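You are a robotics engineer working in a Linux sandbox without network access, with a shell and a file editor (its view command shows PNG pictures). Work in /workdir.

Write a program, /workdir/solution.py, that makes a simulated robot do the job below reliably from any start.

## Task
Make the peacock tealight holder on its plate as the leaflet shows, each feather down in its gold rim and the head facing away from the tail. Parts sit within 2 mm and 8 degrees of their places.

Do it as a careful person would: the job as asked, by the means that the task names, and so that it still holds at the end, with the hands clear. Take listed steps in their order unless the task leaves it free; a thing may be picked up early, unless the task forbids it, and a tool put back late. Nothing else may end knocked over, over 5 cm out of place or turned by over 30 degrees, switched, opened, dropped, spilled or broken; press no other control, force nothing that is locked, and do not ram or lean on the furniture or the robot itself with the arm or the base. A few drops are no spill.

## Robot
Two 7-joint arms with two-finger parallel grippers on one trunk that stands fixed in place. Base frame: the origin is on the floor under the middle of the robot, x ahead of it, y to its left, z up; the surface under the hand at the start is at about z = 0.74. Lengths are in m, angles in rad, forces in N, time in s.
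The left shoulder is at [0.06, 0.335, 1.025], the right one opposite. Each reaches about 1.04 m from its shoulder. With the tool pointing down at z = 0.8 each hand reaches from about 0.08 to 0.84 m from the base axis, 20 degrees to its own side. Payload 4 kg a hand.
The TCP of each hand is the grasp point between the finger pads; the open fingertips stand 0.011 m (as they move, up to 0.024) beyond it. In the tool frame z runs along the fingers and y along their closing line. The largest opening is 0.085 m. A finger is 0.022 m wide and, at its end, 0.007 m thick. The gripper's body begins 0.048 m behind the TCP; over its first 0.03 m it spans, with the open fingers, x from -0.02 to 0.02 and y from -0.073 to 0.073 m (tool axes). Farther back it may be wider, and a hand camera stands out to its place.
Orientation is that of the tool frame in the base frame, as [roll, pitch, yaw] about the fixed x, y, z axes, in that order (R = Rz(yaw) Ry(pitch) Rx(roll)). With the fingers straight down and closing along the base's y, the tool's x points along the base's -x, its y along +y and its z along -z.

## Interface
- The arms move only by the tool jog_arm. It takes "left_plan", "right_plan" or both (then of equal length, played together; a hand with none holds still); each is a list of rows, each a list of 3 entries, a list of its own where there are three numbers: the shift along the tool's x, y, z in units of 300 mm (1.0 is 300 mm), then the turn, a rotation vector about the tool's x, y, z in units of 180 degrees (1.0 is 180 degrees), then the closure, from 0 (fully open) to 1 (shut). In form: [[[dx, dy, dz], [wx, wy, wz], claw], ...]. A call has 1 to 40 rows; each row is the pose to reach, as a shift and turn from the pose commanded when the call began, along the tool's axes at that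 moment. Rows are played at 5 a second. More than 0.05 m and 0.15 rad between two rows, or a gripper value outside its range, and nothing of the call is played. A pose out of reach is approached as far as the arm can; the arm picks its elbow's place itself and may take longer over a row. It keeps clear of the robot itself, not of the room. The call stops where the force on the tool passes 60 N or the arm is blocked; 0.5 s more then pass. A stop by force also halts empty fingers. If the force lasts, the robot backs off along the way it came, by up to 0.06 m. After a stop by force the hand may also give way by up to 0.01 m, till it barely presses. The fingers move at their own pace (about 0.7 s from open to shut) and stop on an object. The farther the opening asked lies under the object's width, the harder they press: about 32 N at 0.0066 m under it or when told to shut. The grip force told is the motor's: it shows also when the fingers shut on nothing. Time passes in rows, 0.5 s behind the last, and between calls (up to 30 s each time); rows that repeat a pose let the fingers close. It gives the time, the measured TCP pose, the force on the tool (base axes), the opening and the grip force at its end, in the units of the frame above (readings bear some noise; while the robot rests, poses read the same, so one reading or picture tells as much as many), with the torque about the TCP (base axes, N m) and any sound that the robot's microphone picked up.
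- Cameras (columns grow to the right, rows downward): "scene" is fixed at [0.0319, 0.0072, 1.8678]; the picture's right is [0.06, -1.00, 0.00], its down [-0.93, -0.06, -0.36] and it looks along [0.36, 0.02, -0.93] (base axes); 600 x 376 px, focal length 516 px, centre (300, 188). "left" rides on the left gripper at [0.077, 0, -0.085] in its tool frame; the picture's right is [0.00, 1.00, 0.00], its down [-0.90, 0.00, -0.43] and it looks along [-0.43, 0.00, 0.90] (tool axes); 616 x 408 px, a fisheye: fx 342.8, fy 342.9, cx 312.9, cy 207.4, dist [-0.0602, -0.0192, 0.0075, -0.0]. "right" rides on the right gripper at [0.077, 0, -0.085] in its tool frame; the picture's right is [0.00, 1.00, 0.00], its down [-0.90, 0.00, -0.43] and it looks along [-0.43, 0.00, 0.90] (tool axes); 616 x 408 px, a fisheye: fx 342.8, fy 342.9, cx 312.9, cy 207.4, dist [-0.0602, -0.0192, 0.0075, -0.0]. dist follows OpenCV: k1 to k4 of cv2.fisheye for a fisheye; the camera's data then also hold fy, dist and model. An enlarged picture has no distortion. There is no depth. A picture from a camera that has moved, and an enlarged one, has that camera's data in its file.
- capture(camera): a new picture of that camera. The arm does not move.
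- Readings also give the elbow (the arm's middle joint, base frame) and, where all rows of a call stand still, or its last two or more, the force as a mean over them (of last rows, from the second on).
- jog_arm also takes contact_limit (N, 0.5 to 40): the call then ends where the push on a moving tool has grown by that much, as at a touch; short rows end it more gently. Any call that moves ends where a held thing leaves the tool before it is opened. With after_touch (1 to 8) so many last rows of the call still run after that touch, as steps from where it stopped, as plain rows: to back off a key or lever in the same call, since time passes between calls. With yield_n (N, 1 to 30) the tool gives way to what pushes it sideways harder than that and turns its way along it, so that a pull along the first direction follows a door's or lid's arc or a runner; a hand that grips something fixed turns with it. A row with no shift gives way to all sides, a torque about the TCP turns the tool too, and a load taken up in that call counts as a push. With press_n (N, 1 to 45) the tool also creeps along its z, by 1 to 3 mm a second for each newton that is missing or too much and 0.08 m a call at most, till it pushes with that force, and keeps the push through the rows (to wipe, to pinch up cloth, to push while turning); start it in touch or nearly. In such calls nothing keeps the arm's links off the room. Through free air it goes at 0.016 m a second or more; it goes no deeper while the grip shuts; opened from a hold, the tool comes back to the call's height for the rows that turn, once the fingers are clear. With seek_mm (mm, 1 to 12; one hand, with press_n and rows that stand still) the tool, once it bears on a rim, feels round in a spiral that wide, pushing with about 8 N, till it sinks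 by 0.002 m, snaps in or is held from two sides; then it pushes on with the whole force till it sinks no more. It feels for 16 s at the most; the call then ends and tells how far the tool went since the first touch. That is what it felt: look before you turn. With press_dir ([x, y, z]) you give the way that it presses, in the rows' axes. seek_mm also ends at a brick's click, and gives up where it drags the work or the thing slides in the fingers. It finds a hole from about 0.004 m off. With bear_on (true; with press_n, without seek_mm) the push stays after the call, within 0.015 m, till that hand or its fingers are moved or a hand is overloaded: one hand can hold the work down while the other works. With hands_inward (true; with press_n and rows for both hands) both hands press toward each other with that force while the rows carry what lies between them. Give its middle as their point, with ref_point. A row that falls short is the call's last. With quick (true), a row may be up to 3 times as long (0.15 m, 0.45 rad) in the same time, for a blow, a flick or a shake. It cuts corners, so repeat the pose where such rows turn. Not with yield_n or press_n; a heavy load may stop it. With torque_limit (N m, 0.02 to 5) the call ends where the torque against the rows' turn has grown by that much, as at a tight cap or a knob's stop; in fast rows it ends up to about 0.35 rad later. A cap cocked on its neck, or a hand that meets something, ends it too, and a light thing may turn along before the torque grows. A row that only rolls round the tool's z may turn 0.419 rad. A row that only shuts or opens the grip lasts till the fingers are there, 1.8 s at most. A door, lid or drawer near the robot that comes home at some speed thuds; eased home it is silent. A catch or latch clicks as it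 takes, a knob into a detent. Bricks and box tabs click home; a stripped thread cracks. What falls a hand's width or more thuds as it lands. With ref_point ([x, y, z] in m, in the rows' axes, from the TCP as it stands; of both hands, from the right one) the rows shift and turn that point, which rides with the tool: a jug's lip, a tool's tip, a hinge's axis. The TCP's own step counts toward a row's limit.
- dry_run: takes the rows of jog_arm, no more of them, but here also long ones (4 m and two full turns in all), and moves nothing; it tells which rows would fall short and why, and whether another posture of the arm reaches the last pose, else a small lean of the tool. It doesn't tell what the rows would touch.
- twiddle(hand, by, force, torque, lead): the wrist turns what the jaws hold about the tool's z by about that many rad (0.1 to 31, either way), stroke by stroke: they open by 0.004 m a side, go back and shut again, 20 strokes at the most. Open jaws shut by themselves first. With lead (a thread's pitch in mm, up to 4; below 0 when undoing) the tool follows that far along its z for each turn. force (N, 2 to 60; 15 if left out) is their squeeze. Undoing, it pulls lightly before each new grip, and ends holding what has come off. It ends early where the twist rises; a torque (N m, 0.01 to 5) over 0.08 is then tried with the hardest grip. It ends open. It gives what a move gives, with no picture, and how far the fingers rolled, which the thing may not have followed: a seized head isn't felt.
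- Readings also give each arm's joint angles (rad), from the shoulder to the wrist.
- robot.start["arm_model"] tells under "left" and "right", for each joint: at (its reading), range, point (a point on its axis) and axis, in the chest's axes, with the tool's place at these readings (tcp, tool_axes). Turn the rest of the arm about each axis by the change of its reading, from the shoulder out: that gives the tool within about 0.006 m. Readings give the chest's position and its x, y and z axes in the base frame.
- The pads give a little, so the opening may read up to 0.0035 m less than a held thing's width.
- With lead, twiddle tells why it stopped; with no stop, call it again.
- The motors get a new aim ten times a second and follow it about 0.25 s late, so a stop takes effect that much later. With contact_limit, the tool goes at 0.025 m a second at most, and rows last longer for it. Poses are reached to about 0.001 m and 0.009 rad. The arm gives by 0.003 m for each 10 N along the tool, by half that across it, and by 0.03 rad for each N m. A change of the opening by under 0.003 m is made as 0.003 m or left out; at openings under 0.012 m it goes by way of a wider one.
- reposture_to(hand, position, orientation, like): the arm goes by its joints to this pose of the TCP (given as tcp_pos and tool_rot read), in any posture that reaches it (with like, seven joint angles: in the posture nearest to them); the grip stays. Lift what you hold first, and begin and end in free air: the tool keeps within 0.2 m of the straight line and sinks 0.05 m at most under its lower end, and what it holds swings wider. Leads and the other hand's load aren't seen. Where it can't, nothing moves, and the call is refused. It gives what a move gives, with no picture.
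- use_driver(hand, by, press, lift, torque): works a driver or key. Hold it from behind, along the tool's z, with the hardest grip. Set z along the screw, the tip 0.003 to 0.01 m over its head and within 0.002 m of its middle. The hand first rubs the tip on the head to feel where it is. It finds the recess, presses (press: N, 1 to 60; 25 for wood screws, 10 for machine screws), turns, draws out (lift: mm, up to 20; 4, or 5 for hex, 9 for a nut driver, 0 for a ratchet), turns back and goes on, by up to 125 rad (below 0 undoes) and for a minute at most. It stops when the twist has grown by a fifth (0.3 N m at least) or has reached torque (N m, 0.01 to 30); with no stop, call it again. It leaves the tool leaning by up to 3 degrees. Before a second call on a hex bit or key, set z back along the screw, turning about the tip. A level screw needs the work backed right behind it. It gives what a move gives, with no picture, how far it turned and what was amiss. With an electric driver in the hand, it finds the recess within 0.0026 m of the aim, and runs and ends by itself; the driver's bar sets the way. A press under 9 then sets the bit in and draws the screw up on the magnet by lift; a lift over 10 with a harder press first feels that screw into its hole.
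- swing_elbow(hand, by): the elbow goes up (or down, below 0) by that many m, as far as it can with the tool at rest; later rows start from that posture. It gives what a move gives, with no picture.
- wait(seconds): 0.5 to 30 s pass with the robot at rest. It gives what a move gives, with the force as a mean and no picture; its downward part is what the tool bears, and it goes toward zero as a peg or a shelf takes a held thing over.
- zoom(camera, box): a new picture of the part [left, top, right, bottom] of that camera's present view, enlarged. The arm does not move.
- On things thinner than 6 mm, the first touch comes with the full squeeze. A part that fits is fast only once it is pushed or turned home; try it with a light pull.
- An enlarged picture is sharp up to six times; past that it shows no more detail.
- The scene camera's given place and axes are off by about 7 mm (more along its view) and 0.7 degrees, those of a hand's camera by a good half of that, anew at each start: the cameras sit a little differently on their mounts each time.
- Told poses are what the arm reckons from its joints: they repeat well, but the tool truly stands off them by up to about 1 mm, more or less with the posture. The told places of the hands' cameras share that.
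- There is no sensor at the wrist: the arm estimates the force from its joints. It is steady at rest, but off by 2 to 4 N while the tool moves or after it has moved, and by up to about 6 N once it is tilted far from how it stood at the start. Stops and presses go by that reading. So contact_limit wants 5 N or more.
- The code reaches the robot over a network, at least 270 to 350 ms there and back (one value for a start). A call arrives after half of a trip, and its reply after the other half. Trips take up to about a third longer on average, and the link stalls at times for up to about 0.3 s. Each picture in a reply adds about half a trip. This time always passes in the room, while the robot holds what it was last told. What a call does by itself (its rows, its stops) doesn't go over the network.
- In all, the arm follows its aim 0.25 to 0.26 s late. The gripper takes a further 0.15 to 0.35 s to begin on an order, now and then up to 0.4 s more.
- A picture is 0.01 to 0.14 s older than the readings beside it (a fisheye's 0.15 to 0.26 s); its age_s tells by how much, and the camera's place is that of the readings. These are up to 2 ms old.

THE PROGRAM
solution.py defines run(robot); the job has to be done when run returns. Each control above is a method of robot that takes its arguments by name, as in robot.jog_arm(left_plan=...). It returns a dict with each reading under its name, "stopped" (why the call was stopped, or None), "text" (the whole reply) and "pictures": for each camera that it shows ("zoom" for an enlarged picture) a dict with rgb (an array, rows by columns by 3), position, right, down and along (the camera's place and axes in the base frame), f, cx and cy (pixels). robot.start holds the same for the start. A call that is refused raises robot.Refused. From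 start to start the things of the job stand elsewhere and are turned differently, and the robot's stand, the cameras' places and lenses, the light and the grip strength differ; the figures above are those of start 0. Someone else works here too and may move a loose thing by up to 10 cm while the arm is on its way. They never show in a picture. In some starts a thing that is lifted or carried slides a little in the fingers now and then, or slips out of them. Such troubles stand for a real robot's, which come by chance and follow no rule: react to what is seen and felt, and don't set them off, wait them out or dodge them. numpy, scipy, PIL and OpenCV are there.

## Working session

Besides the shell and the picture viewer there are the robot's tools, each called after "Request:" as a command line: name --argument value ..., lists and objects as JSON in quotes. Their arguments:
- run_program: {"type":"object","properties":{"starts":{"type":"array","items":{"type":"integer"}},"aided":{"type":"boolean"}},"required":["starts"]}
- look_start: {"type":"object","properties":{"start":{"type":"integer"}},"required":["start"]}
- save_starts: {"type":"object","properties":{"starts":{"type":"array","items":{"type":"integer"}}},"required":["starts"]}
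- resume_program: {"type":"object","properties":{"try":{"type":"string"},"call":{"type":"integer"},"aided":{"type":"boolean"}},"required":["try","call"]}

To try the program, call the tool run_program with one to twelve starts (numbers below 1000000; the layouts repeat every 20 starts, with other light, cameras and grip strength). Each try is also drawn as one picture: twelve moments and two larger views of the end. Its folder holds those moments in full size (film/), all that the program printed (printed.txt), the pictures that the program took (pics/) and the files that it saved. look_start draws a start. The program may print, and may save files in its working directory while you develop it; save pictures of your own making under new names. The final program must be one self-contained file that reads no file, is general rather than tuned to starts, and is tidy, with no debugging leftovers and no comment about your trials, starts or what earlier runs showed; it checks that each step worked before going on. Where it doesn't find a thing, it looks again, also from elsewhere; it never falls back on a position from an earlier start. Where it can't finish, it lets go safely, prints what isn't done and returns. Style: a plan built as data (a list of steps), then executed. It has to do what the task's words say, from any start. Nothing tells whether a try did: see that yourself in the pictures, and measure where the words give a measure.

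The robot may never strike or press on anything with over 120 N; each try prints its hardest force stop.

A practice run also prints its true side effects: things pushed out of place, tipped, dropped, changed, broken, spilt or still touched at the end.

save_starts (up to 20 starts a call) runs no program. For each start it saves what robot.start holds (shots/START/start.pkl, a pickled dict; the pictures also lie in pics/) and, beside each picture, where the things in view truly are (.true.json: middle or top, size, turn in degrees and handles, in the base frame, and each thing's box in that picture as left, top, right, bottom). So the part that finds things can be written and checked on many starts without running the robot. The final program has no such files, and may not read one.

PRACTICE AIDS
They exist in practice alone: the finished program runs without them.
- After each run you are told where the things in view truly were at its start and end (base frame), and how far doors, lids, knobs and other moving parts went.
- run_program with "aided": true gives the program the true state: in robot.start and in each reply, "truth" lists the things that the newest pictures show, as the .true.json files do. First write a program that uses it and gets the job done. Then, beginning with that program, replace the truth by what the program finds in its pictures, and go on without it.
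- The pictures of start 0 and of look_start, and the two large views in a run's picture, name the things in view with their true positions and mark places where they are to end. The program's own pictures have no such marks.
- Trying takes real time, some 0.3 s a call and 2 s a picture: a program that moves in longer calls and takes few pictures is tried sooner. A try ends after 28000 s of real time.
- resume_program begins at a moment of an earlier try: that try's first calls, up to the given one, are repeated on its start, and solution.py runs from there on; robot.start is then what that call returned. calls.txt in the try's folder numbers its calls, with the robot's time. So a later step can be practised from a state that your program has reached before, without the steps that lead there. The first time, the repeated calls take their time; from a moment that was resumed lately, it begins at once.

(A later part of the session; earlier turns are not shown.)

View /workdir/pics/m.png

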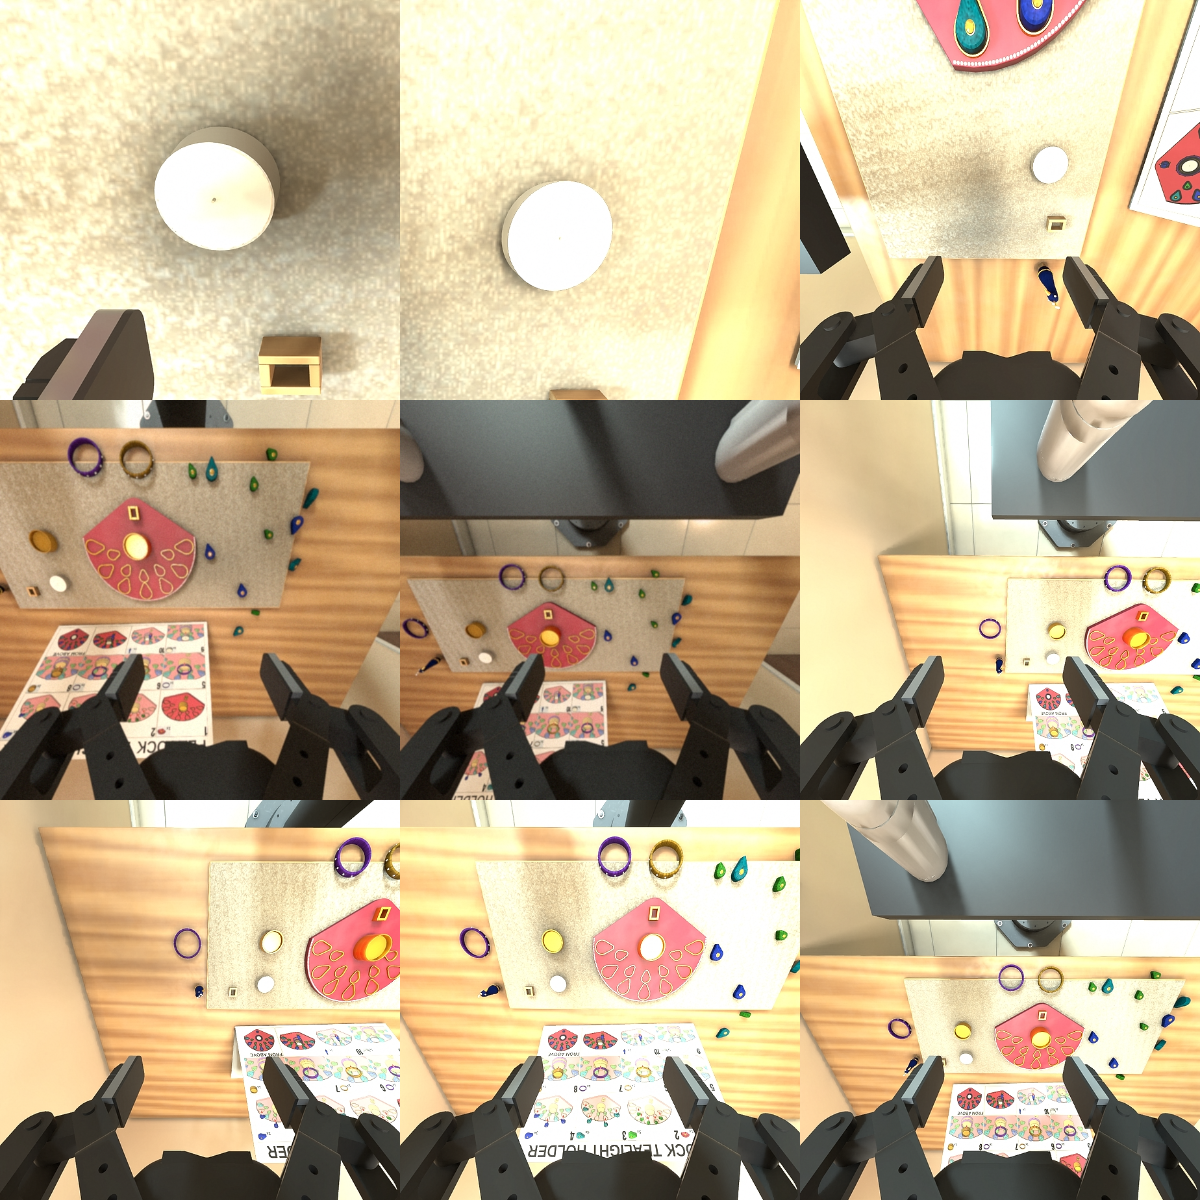

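Request:
save_starts --starts '[200,201,202,203,204,205,206,207,208,209,210,211,212,213,214,215,216,217,218,219]'

```text
shots/200: start.pkl, pics/000_scene.true.json, pics/000_right.true.json, pics/000_left.true.json
shots/201: start.pkl, pics/000_scene.true.json, pics/000_right.true.json, pics/000_left.true.json
shots/202: start.pkl, pics/000_scene.true.json, pics/000_right.true.json, pics/000_left.true.json
shots/203: start.pkl, pics/000_scene.true.json, pics/000_right.true.json, pics/000_left.true.json
shots/204: start.pkl, pics/000_scene.true.json, pics/000_right.true.json, pics/000_left.true.json
shots/205: start.pkl, pics/000_scene.true.json, pics/000_right.true.json, pics/000_left.true.json
shots/206: start.pkl, pics/000_scene.true.json, pics/000_right.true.json, pics/000_left.true.json
shots/207: start.pkl, pics/000_scene.true.json, pics/000_right.true.json, pics/000_left.true.json
shots/208: start.pkl, pics/000_scene.true.json, pics/000_right.true.json, pics/000_left.true.json
shots/209: start.pkl, pics/000_scene.true.json, pics/000_right.true.json, pics/000_left.true.json
shots/210: start.pkl, pics/000_scene.true.json, pics/000_right.true.json, pics/000_left.true.json
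shots/211: start.pkl, pics/000_scene.true.json, pics/000_right.true.json, pics/000_left.true.json
shots/212: start.pkl, pics/000_scene.true.json, pics/000_right.true.json, pics/000_left.true.json
shots/213: start.pkl, pics/000_scene.true.json, pics/000_right.true.json, pics/000_left.true.json
shots/214: start.pkl, pics/000_scene.true.json, pics/000_right.true.json, pics/000_left.true.json
shots/215: start.pkl, pics/000_scene.true.json, pics/000_right.true.json, pics/000_left.true.json
shots/216: start.pkl, pics/000_scene.true.json, pics/000_right.true.json, pics/000_left.true.json
shots/217: start.pkl, pics/000_scene.true.json, pics/000_right.true.json, pics/000_left.true.json
shots/218: start.pkl, pics/000_scene.true.json, pics/000_right.true.json, pics/000_left.true.json
shots/219: start.pkl, pics/000_scene.true.json, pics/000_right.true.json, pics/000_left.true.json
```

Request:
save_starts --starts '[220,221,222,223,224,225,226,227,228,229,230,231,232,233,234,235,236,237,238,239]'

```text
shots/220: start.pkl, pics/000_scene.true.json, pics/000_right.true.json, pics/000_left.true.json
shots/221: start.pkl, pics/000_scene.true.json, pics/000_right.true.json, pics/000_left.true.json
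shots/222: start.pkl, pics/000_scene.true.json, pics/000_right.true.json, pics/000_left.true.json
shots/223: start.pkl, pics/000_scene.true.json, pics/000_right.true.json, pics/000_left.true.json
shots/224: start.pkl, pics/000_scene.true.json, pics/000_right.true.json, pics/000_left.true.json
shots/225: start.pkl, pics/000_scene.true.json, pics/000_right.true.json, pics/000_left.true.json
shots/226: start.pkl, pics/000_scene.true.json, pics/000_right.true.json, pics/000_left.true.json
shots/227: start.pkl, pics/000_scene.true.json, pics/000_right.true.json, pics/000_left.true.json
shots/228: start.pkl, pics/000_scene.true.json, pics/000_right.true.json, pics/000_left.true.json
shots/229: start.pkl, pics/000_scene.true.json, pics/000_right.true.json, pics/000_left.true.json
shots/230: start.pkl, pics/000_scene.true.json, pics/000_right.true.json, pics/000_left.true.json
shots/231: start.pkl, pics/000_scene.true.json, pics/000_right.true.json, pics/000_left.true.json
shots/232: start.pkl, pics/000_scene.true.json, pics/000_right.true.json, pics/000_left.true.json
shots/233: start.pkl, pics/000_scene.true.json, pics/000_right.true.json, pics/000_left.true.json
shots/234: start.pkl, pics/000_scene.true.json, pics/000_right.true.json, pics/000_left.true.json
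shots/235: start.pkl, pics/000_scene.true.json, pics/000_right.true.json, pics/000_left.true.json
shots/236: start.pkl, pics/000_scene.true.json, pics/000_right.true.json, pics/000_left.true.json
shots/237: start.pkl, pics/000_scene.true.json, pics/000_right.true.json, pics/000_left.true.json
shots/238: start.pkl, pics/000_scene.true.json, pics/000_right.true.json, pics/000_left.true.json
shots/239: start.pkl, pics/000_scene.true.json, pics/000_right.true.json, pics/000_left.true.json
```

Request:
save_starts --starts '[240,241,242,243,244,245,246,247,248,249,250,251,252,253,254,255,256,257,258,259]'

```text
shots/240: start.pkl, pics/000_scene.true.json, pics/000_right.true.json, pics/000_left.true.json
shots/241: start.pkl, pics/000_scene.true.json, pics/000_right.true.json, pics/000_left.true.json
shots/242: start.pkl, pics/000_scene.true.json, pics/000_right.true.json, pics/000_left.true.json
shots/243: start.pkl, pics/000_scene.true.json, pics/000_right.true.json, pics/000_left.true.json
shots/244: start.pkl, pics/000_scene.true.json, pics/000_right.true.json, pics/000_left.true.json
shots/245: start.pkl, pics/000_scene.true.json, pics/000_right.true.json, pics/000_left.true.json
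shots/246: start.pkl, pics/000_scene.true.json, pics/000_right.true.json, pics/000_left.true.json
shots/247: start.pkl, pics/000_scene.true.json, pics/000_right.true.json, pics/000_left.true.json
shots/248: start.pkl, pics/000_scene.true.json, pics/000_right.true.json, pics/000_left.true.json
shots/249: start.pkl, pics/000_scene.true.json, pics/000_right.true.json, pics/000_left.true.json
shots/250: start.pkl, pics/000_scene.true.json, pics/000_right.true.json, pics/000_left.true.json
shots/251: start.pkl, pics/000_scene.true.json, pics/000_right.true.json, pics/000_left.true.json
shots/252: start.pkl, pics/000_scene.true.json, pics/000_right.true.json, pics/000_left.true.json
shots/253: start.pkl, pics/000_scene.true.json, pics/000_right.true.json, pics/000_left.true.json
shots/254: start.pkl, pics/000_scene.true.json, pics/000_right.true.json, pics/000_left.true.json
shots/255: start.pkl, pics/000_scene.true.json, pics/000_right.true.json, pics/000_left.true.json
shots/256: start.pkl, pics/000_scene.true.json, pics/000_right.true.json, pics/000_left.true.json
shots/257: start.pkl, pics/000_scene.true.json, pics/000_right.true.json, pics/000_left.true.json
shots/258: start.pkl, pics/000_scene.true.json, pics/000_right.true.json, pics/000_left.true.json
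shots/259: start.pkl, pics/000_scene.true.json, pics/000_right.true.json, pics/000_left.true.json
```

```bash
cd /workdir/dev; cat > q7.py <<'EOF'
import cv2,glob,numpy as np,os
rows=[];ims=[]
for s in sorted(os.listdir('/workdir/shots'),key=int):
    for c in ('left','right'):
        im=cv2.imread(f'/workdir/shots/{s}/pics/000_{c}.png')[...,::-1]
        roi=im[20:200,120:500].reshape(-1,3)
        g=cv2.cvtColor(im,cv2.COLOR_RGB2GRAY).astype(np.float32)
        noise=np.median(np.abs(g-cv2.medianBlur(g,3))[20:200,120:500])
        rows.append((np.median(roi,0).mean(),s,c,np.median(roi,0),(roi.max(1)>=254).mean(),noise,im))
rows.sort(key=lambda r:r[0])
for r in rows[:8]+rows[-10:]: print(r[1:3],r[3],'sat %.2f'%r[4],'noise',r[5])
print(np.percentile([r[0] for r in rows],[5,25,50,75,95]))
sel=rows[:6]+rows[-6:]
t=[cv2.putText(cv2.resize(r[6],(308,204)).copy(),f'{r[1]} {r[2]}',(3,14),0,.5,(255,0,255),1) for r in sel]
cv2.imwrite('/workdir/pics/m.png',np.vstack([np.hstack(t[i:i+3]) for i in range(0,12,3)])[...,::-1])
EOF
python q7.py; cp ../runs/028_start144/pics/000_right.png /tmp/ 2>/dev/null; ls ../runs/028_start144/pics | head -4; df -h /workdir | tail -1
```

```text
('208', 'right') [126. 102.  82.] sat 0.00 noise 1.0
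('209', 'right') [126. 103.  84.] sat 0.00 noise 1.0
('219', 'right') [134. 103.  82.] sat 0.00 noise 1.0
('230', 'right') [137. 105.  81.] sat 0.00 noise 0.0
('4', 'right') [139. 106.  83.] sat 0.00 noise 1.0
('13', 'right') [132. 108.  88.] sat 0.00 noise 1.0
('225', 'right') [132. 108.  89.] sat 0.00 noise 1.0
('214', 'right') [133. 112.  85.] sat 0.00 noise 1.0
('229', 'right') [170. 157. 130.] sat 0.02 noise 1.0
('241', 'right') [182. 156. 120.] sat 0.04 noise 1.0
('249', 'left') [173. 161. 124.] sat 0.00 noise 1.0
('208', 'left') [177. 162. 120.] sat 0.00 noise 1.0
('228', 'left') [181. 161. 117.] sat 0.00 noise 1.0
('215', 'left') [168. 158. 135.] sat 0.01 noise 1.0
('218', 'right') [184. 152. 125.] sat 0.03 noise 1.0
('241', 'left') [193. 162. 112.] sat 0.00 noise 1.0
('6', 'right') [183. 158. 128.] sat 0.03 noise 1.0
('200', 'right') [183. 169. 140.] sat 0.03 noise 1.0
[111.26666667 123.         131.66666667 140.08333333 152.66666667]
000_left.json
000_left.png
000_right.json
000_right.png
/dev/vda        252G  9.2G   73G  12% /
```

View /workdir/pics/m.png

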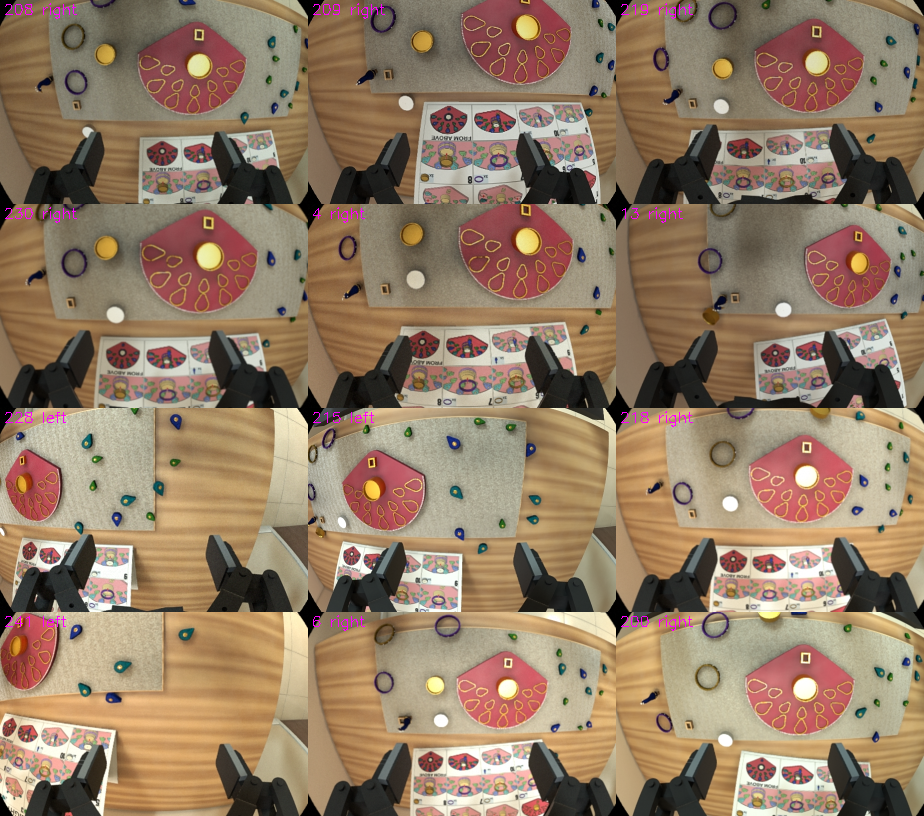

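```bash
cd /workdir; wc -l src/*; cat src/00_top.py src/30_view.py
```

```text
    27 src/00_top.py
    93 src/10_geometry.py
   310 src/20_shapes.py
   181 src/30_view.py
   177 src/35_fit.py
   177 src/40_arm.py
   240 src/50_world.py
    92 src/55_route.py
   200 src/60_grasp.py
   107 src/65_examine.py
    37 src/70_plan.py
   510 src/80_builder.py
    36 src/90_run.py
  2187 total
"""Builds the peacock tealight holder with two arms and their hand cameras.

The program surveys the table, calibrates each hand camera on the plate and on its own
fingers, and then works through PLAN. Every part goes through the same loop until a
picture shows it seated: find it, choose a grasp, lift it, measure it in the fingers, and
either put it in its place or lay it down so that the next grasp is a better one.
"""
from collections import defaultdict
from dataclasses import dataclass, field
from functools import cached_property
from itertools import product

import cv2
import numpy as np
from scipy.optimize import least_squares
from scipy.spatial import ConvexHull
from scipy.spatial.transform import Rotation

MM = 0.001
DEG = np.pi / 180
UP = np.array([0.0, 0.0, 1.0])


class Trouble(Exception):
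    """An attempt did not work out; the step looks again and tries anew."""


# ---------------------------------------------------------------- pictures

CAMERA = pose(spin([0, -25.48 * DEG, 0]) @ spin([0, 0, np.pi / 2]), (0.0768, 0.0, -0.0845))
WIDE_BOX = (70, 0, 556, 370)
TABLE_GUESS = 0.74

# Per colour: the middle and half-width of its hue in degrees, and the chroma at which it begins.
HUES = {"green": (150, 38, 0.30), "teal": (212, 23, 0.38), "blue": (258, 22, 0.32), "purple": (306, 25, 0.32),
        "red": (3, 28, 0.22), "gold": (91, 21, 0.34), "wood": (58, 20, 0.13)}


def ramp(value, middle, width):
    return np.clip((value - middle) / width + 0.5, 0, 1)


def sample(mask, pixels):
    """The mask at these pixels; outside the picture its nearest border counts."""
    at = np.clip(np.round(pixels).astype(int), 0, np.array(mask.shape[::-1]) - 1)
    return mask[at[..., 1], at[..., 0]]


def disc(radius):
    size = 2 * max(int(round(radius)), 1) + 1
    return cv2.getStructuringElement(cv2.MORPH_ELLIPSE, (size, size))


@dataclass(eq=False)
class Lens:
    """What calibration finds for one hand camera: the errors of its mount and its height, and its colour of the felt."""
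    mount: np.ndarray = field(default_factory=lambda: np.eye(4))
    grey: np.ndarray = field(default_factory=lambda: np.array([155.0, 145.0, 121.0]))
    lift: float = 0.0


class Image:
    """A white-balanced picture with maps, from 0 to 1, of how much each pixel is of a colour."""

    def __init__(self, rgb, cell):
        self.rgb, self.cell = rgb.astype(np.float32), cell
        self.maps = {}

    @cached_property
    def tone(self):
        r, g, b = cv2.split(np.log(cv2.GaussianBlur(self.rgb, (0, 0), 0.8) + 12))
        u, v = (r - g) / 2 ** 0.5, (r + g - 2 * b) / 6 ** 0.5
        return np.degrees(np.arctan2(v, u)), np.hypot(u, v), (r + g + b) / 3 - np.log(140)

    def map(self, colour):
        if colour not in self.maps:
            self.maps[colour] = self.compute(colour).astype(np.float32)
        return self.maps[colour]

    def compute(self, colour):
        hue, chroma, light = self.tone
        if colour == "any":
            return np.log(cv2.GaussianBlur(self.rgb, (0, 0), 1.0) + 20)
        if colour == "shine":
            return cv2.GaussianBlur(self.rgb[..., 1] - 0.5 * self.rgb[..., 2], (0, 0), 0.6) / 60
        if colour == "dark":
            return np.clip(-np.log(cv2.GaussianBlur(self.rgb.max(2), (0, 0), 0.8) / 128 + 0.2), -0.1, 0.7) / 0.6
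        if colour == "shade":
            return np.clip(-np.log(cv2.GaussianBlur(self.rgb[..., 0], (0, 0), 0.8) / 128 + 0.12), 0.3, 2) / 2
        if colour == "felt":
            return ramp(-chroma, -0.13, 0.1) * ramp(light, -0.85, 0.2)
        if colour == "paper":
            return ramp(-chroma, -0.14, 0.12) * ramp(light, 0.0, 0.3)
        if colour == "white":
            scale = self.cell / (8 * MM)
            small = cv2.resize(np.clip(light * 80 + 160, 0, 255).astype(np.uint8), None, fx=scale, fy=scale,
                               interpolation=cv2.INTER_AREA)
            around = cv2.resize(cv2.medianBlur(small, 13).astype(np.float32), light.shape[::-1]) / 80 - 2
            return ramp(light - around, 0.25, 0.25) * ramp(-chroma, -0.22, 0.1) * ramp(light, -0.05, 0.2)
        middle, half, start = HUES[colour]
        off = np.abs((hue - middle + 180) % 360 - 180)
        likeness = ramp(chroma, start, 0.6 * start) * ramp(-off, -half, 8)
        if colour == "gold":
            r, g, b = cv2.split(self.rgb)
            return np.maximum(likeness, ramp(g, 180, 20) * ramp(g - b, 10, 12) * ramp(g - 0.75 * r - 0.25 * b, 0, 8))
        return likeness

    def blobs(self, colour, allowed):
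        """The outer contours of the patches of a colour, with small gaps closed."""
        mask = ((self.map(colour) > 0.5) & allowed).astype(np.uint8)
        mask = cv2.morphologyEx(mask, cv2.MORPH_CLOSE, disc(1.5 * MM / self.cell))
        if self.cell < 0.8 * MM:
            mask = cv2.morphologyEx(mask, cv2.MORPH_OPEN, disc(0.9 * MM / self.cell))
        contours = cv2.findContours(mask, cv2.RETR_EXTERNAL, cv2.CHAIN_APPROX_NONE)[0]
        return [c[:, 0] for c in contours if cv2.contourArea(cv2.convexHull(c)) * self.cell ** 2 > 60 * MM ** 2]


class View(Image):
    """An enlarged (pinhole) picture of a hand camera, with the place it was taken from."""

    def __init__(self, picture, lens, opening, distance):
        self.picture, self.lens, self.opening, self.distance = picture, lens, opening, distance
        self.raw = picture["rgb"]
        super().__init__(self.raw * (128 / lens.grey), distance / picture["f"])
        self.f = picture["f"]
        self.centre = np.array([picture["cx"], picture["cy"]]) - 0.5
        axes = np.array([picture["right"], picture["down"], picture["along"]]).T
        self.told = pose(Rotation.from_matrix(axes).as_matrix(), picture["position"] + UP * lens.lift)
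        self.tool = self.told @ inv(CAMERA)

    @property
    def camera(self):
        return self.told @ self.lens.mount

    @property
    def eye(self):
        return self.camera[:3, 3]

    def project(self, points):
        q = moved(inv(self.camera), points)
        return q[..., :2] / np.maximum(q[..., 2:], 0.01) * self.f + self.centre

    def rays(self, pixels):
        flat = (np.asarray(pixels, float) - self.centre) / self.f
        return np.concatenate([flat, np.ones_like(flat[..., :1])], -1) @ self.camera[:3, :3].T

    def on_level(self, pixels, z):
        """Where the rays through these pixels meet the level z."""
        rays = self.rays(pixels)
        return self.eye + rays * (z - self.eye[2]) / np.minimum(rays[..., 2:], -1e-3)

    def contains(self, pixels, border=2):
        size = np.array(self.raw.shape[1::-1])
        return ((pixels >= border) & (pixels <= size - 1 - border)).all(-1)

    def across(self, T, points, tangents, outward):
        """The pixels of edge points and the edges' outward normals in the picture."""
        pixels = self.project(moved(T, points))
        along = unit(self.project(moved(T, points + 1e-4 * tangents)) - pixels)
        normals = along[:, ::-1] * (1, -1)
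        out = self.project(moved(T, points + 1e-4 * unit(outward))) - pixels
        return pixels, normals * np.sign((normals * out).sum(1))[:, None]

    def cover(self, bodies, margin=0):
        """The mask of the pixels that convex bodies cover, grown by a margin in pixels."""
        mask = np.zeros(self.raw.shape[:2], np.uint8)
        for body in bodies:
            hull = cv2.convexHull(np.clip(self.project(body), -3e4, 3e4).astype(np.float32))
            cv2.fillConvexPoly(mask, np.round(hull * 16).astype(np.int32), 1, shift=4)
        return (cv2.dilate(mask, disc(margin)) if margin else mask) > 0

    def gripper(self):
        """The mask of the hand's own fingers."""
        return self.cover([moved(self.tool, body) for body in gripper_bodies(self.opening)], self.f / 70)


def balanced(views, area):
    """The views with each lens's white balance taken from an area that, but for the plate, is mostly felt."""
    for lens in {view.lens for view in views}:
        felt = [view.raw[view.cover([area]) & ~view.gripper() & (view.map("red") < 0.5)] for view in views if view.lens is lens]
        lens.grey = np.median(np.vstack(felt), 0)
    return [View(view.picture, view.lens, view.opening, view.distance) for view in views]


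class Overhead(Image):
    """Views laid flat on one level and seen from above; each spot comes from the nearest camera."""

    def __init__(self, views, blind, low, high, level, cell):
        self.low, self.level = np.array(low, float), level
        x, y = np.meshgrid(*(np.arange(a, b, cell) for a, b in zip(low, high)))
        self.points = np.dstack([x, y, np.full_like(x, level)])
        nearest = np.full(x.shape, np.inf)
        rgb = np.full(self.points.shape, 128, np.float32)
        for view in views:
            pixels = view.project(self.points).astype(np.float32)
            distance = np.linalg.norm(self.points - view.eye, axis=2)
            better = view.contains(pixels) & ~sample(blind(view), pixels) & (distance < nearest)
            smooth = cv2.GaussianBlur(view.raw * (128 / view.lens.grey).astype(np.float32), (0, 0), 0.4 * max(cell / view.cell, 0.5))
            rgb[better] = cv2.remap(smooth, pixels, None, cv2.INTER_LINEAR)[better]
            nearest[better] = distance[better]
        self.seen = np.isfinite(nearest)
        super().__init__(rgb, cell)

    def place(self, pixels):
        pixels = np.asarray(pixels, float)
        return np.concatenate([pixels * self.cell + self.low, np.full_like(pixels[..., :1], self.level)], -1)
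```

```bash
cd /workdir; cat src/65_examine.py src/70_plan.py
```

```text
# ---------------------------------------------------------------- parts seen from close by

CONVINCING, CERTAIN = 0.45, 0.6     # the support from which a fit is believed, and from which it overrules what was expected


def turned_over(kind, T):
    return T @ shift(z=2 * kind.middle[2]) @ turn("x", np.pi)


def hidden_by(world, kind, T, but=None):
    """Gives the mask, for any view, of the fingers and of the things on the plate that are tall enough to hide the part."""
    heights = moved(T, kind.body)[:, 2]
    level = heights.min() + 4 * MM if kind.is_ring else heights.max() - 4 * MM
    bodies = [moved(world.plate, POST)] + world.seated_bodies(but)
    return lambda view: view.gripper() | view.cover([body for body in bodies if body[:, 2].max() > level])


def fit_part(world, kind, views, start, reach, but=None, **options):
    """Aligns what can be seen of a part's outline."""
    model, colour = kind.outline
    blind = hidden_by(world, kind, start, but)
    if kind.form == "feather" and world.on_plate(start[:3, 3]):
        model = Sunk(model, world.plate[2, 3] + RIM_TOP + 1.5 * MM)
    elif colour == "any" and world.on_plate(start[:3, 3]):
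        model, colour = kind.shape, kind.colour     # among the plate's many edges only its colour tells it
    fit = align(model, colour, views, start, reach, blind=blind, **options)
    if colour == "shine" and fit.support < CERTAIN:     # a rim only shines while it is about level
        fit = best_of([fit, align(kind.shape, kind.colour, views, start, reach, blind=blind, **options)])
    return fit


def fit_seated(world, slot, views, seat):
    """The best fit of a slot's part in its seat, or stuck anywhere on the way down to it."""
    kind, heights = slot.kind, np.arange(0, slot.entry - slot.seat[2, 3] + 2 * MM, 4 * MM)
    level = fit_part(world, kind, views, seat, 3 * MM, slot, give=SLIDING)
    free = best_of(fit_part(world, kind, views, raised(seat, height), 4 * MM, slot) for height in heights)
    if kind.face and max(level.support, free.support) > CONVINCING:
        return best_of(align(kind.face, "any", views, fit.pose, 1 * MM, blind=hidden_by(world, kind, seat, slot))
                       for fit in (level, free))
    return level if free.support < level.support + 0.15 else free


def identify(world, views, thing):
    """The part of the thing's colour that both views show near its place, or None."""
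    colour, patches = thing.kind.colour, []
    for view in views:
        contours = view.blobs(colour, ~world.blind(view) & ~world.fixtures(view, colour))
        contours = [c for c in contours if cv2.contourArea(cv2.convexHull(c)) * view.cell ** 2 > 120 * MM ** 2]
        aim = view.project(thing.place).tolist()
        patches.append(sorted(contours, key=lambda c: -cv2.pointPolygonTest(cv2.convexHull(c), aim, True))[:2])
    for contours in product(*patches):
        fits = [(kind, fit_part(world, kind, views, T, 3 * MM)) for kind in PARTS if kind.colour == colour
                for misfit, T in poses_within(kind, views, contours)[:4] if misfit < 1.6 * MM]
        fits = [(kind, fit) for kind, fit in fits if fit.support > CONVINCING and rests(world, kind, fit.pose)]
        if fits:
            kind, fit = max(fits, key=lambda pair: pair[1].support)
            return Thing(kind, moved(fit.pose, kind.middle), fit.pose, support=fit.support)
    return None


def rests(world, kind, T):
    """Whether a pose has the part at a height where it could lie."""
    return -6 * MM < moved(T, kind.body)[:, 2].min() - world.table < 0.08


def face_up(thing, views):
    """The pose with the feather's gem on its z side, or None if no view shows a face."""
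    kind, votes = thing.kind, []
    for view, (sign, T) in product(views, ((1, thing.pose), (-1, turned_over(kind, thing.pose)))):
        gem = moved(T, circle(1.5 * MM, 2 * kind.middle[2], n=12))
        facing = unit(view.eye - gem.mean(0)) @ T[:3, 2]
        if facing > 0.3:
            votes.append(sign * facing * (0.6 - sample(view.map(kind.colour), view.project(gem)).mean()))
    if abs(sum(votes)) < 0.1:
        return None
    return thing.pose if sum(votes) > 0 else turned_over(kind, thing.pose)


def levelled(world, kind, T):
    """The pose set exactly on the ground if it is nearly so."""
    ground = world.ground(T[:3, 3])
    if angle_between(T[:3, 2], UP) < 4 * DEG and abs(T[2, 3] - ground) < 2 * MM:
        middle = moved(T, kind.middle)
        return pose(upright(T)[:3, :3], (*middle[:2], ground + kind.middle[2])) @ shift(*-kind.middle)
    return T


def measure_load(load, view, sunk_to=0.0, search=False):
    """Fits a held part, in the tool frame, near where it was taken; its height and tilt there count as known."""
    kind = load.kind
    squeeze = np.diag([1, min(view.opening / load.grasp.hold.width, 1), 1, 1])
    shape = kind.outline[0] if kind.outline[1] == "any" else kind.shape
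    model = Sunk(Squeezed(shape, inv(load.taken) @ squeeze @ load.taken), sunk_to)
    starts = [view.tool @ load.taken]
    z = starts[0][:3, 2]
    x = unit(np.cross(view.tool[:3, 1], z))
    give = (0.003, 0.001, 1e-5, 1e-4, 1e-4, {"feather": 0.2, "head": 0.02, "round": 1e-4}[kind.form])

    def fit(colour, start, reach):
        return align(model, colour, [view], start, reach, give, View.gripper, axes=np.c_[x, np.cross(z, x), z])

    if search:
        starts.append(fit(kind.colour if kind.form == "round" else "shade", starts[0], 3 * MM).pose)
    best = best_of(fit("any", start, 1.2 * MM) for start in starts)
    return Fit(inv(view.tool) @ best.pose, best.support)


# ---------------------------------------------------------------- the plan

@dataclass(frozen=True, eq=False)
class Slot:
    """One step of the leaflet: a part and its place, in the plate's frame."""
    kind: Kind
    where: str
    seat: np.ndarray
    entry: float                # the height of the edge that the part has to pass
    drop: float = 0.0           # how far above its seat the fingers have to let it go
    holder: "Slot" = None       # the part that it stands in

    def __str__(self):
        return f"{self.kind.name} {self.where}"

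    def holds(self, T):
        """Whether a part at this pose, in the plate's frame, sits in its place."""
        off = inv(self.seat) @ T
        askew = 0.0 if self.kind.form == "round" else abs(heading(off[:3, 0]))
        middle = moved(off, self.kind.middle) - self.kind.middle
        return (span(middle[:2]) < 1.8 * MM and -2.5 * MM < middle[2] < 1.8 * MM
                and angle_between(off[:3, 2], UP) < 5.5 * DEG and askew < 6 * DEG)


CUP_SLOT = Slot(CUP, "in the post", shift(z=POST_FLOOR), POST_TOP)
PLAN = [
    *[Slot(GREEN, f"in inner rim {n + 1}", INNER_RIMS[n], RIM_TOP) for n in range(5)],
    *[Slot(TEAL, f"in outer rim {n + 1}", OUTER_RIMS[n], RIM_TOP) for n in (0, 2, 4, 6)],
    *[Slot(BLUE, f"in outer rim {n + 1}", OUTER_RIMS[n], RIM_TOP) for n in (1, 3, 5)],
    *[Slot(kind, f"number {n + 1} on the post", shift(z=10 * n * MM), POST_TOP, POST_TOP + (1.5 - 10 * n) * MM)
      for n, kind in enumerate((PURPLE_BANGLE, GOLD_BANGLE, PURPLE_BANGLE))],
    CUP_SLOT,
    Slot(TEALIGHT, "in the cup", shift(z=POST_FLOOR + CUP_FLOOR), POST_FLOOR + CUP_HEIGHT, holder=CUP_SLOT),
    Slot(HEAD, "in its socket", SOCKET, SOCKET_TOP),
]
```

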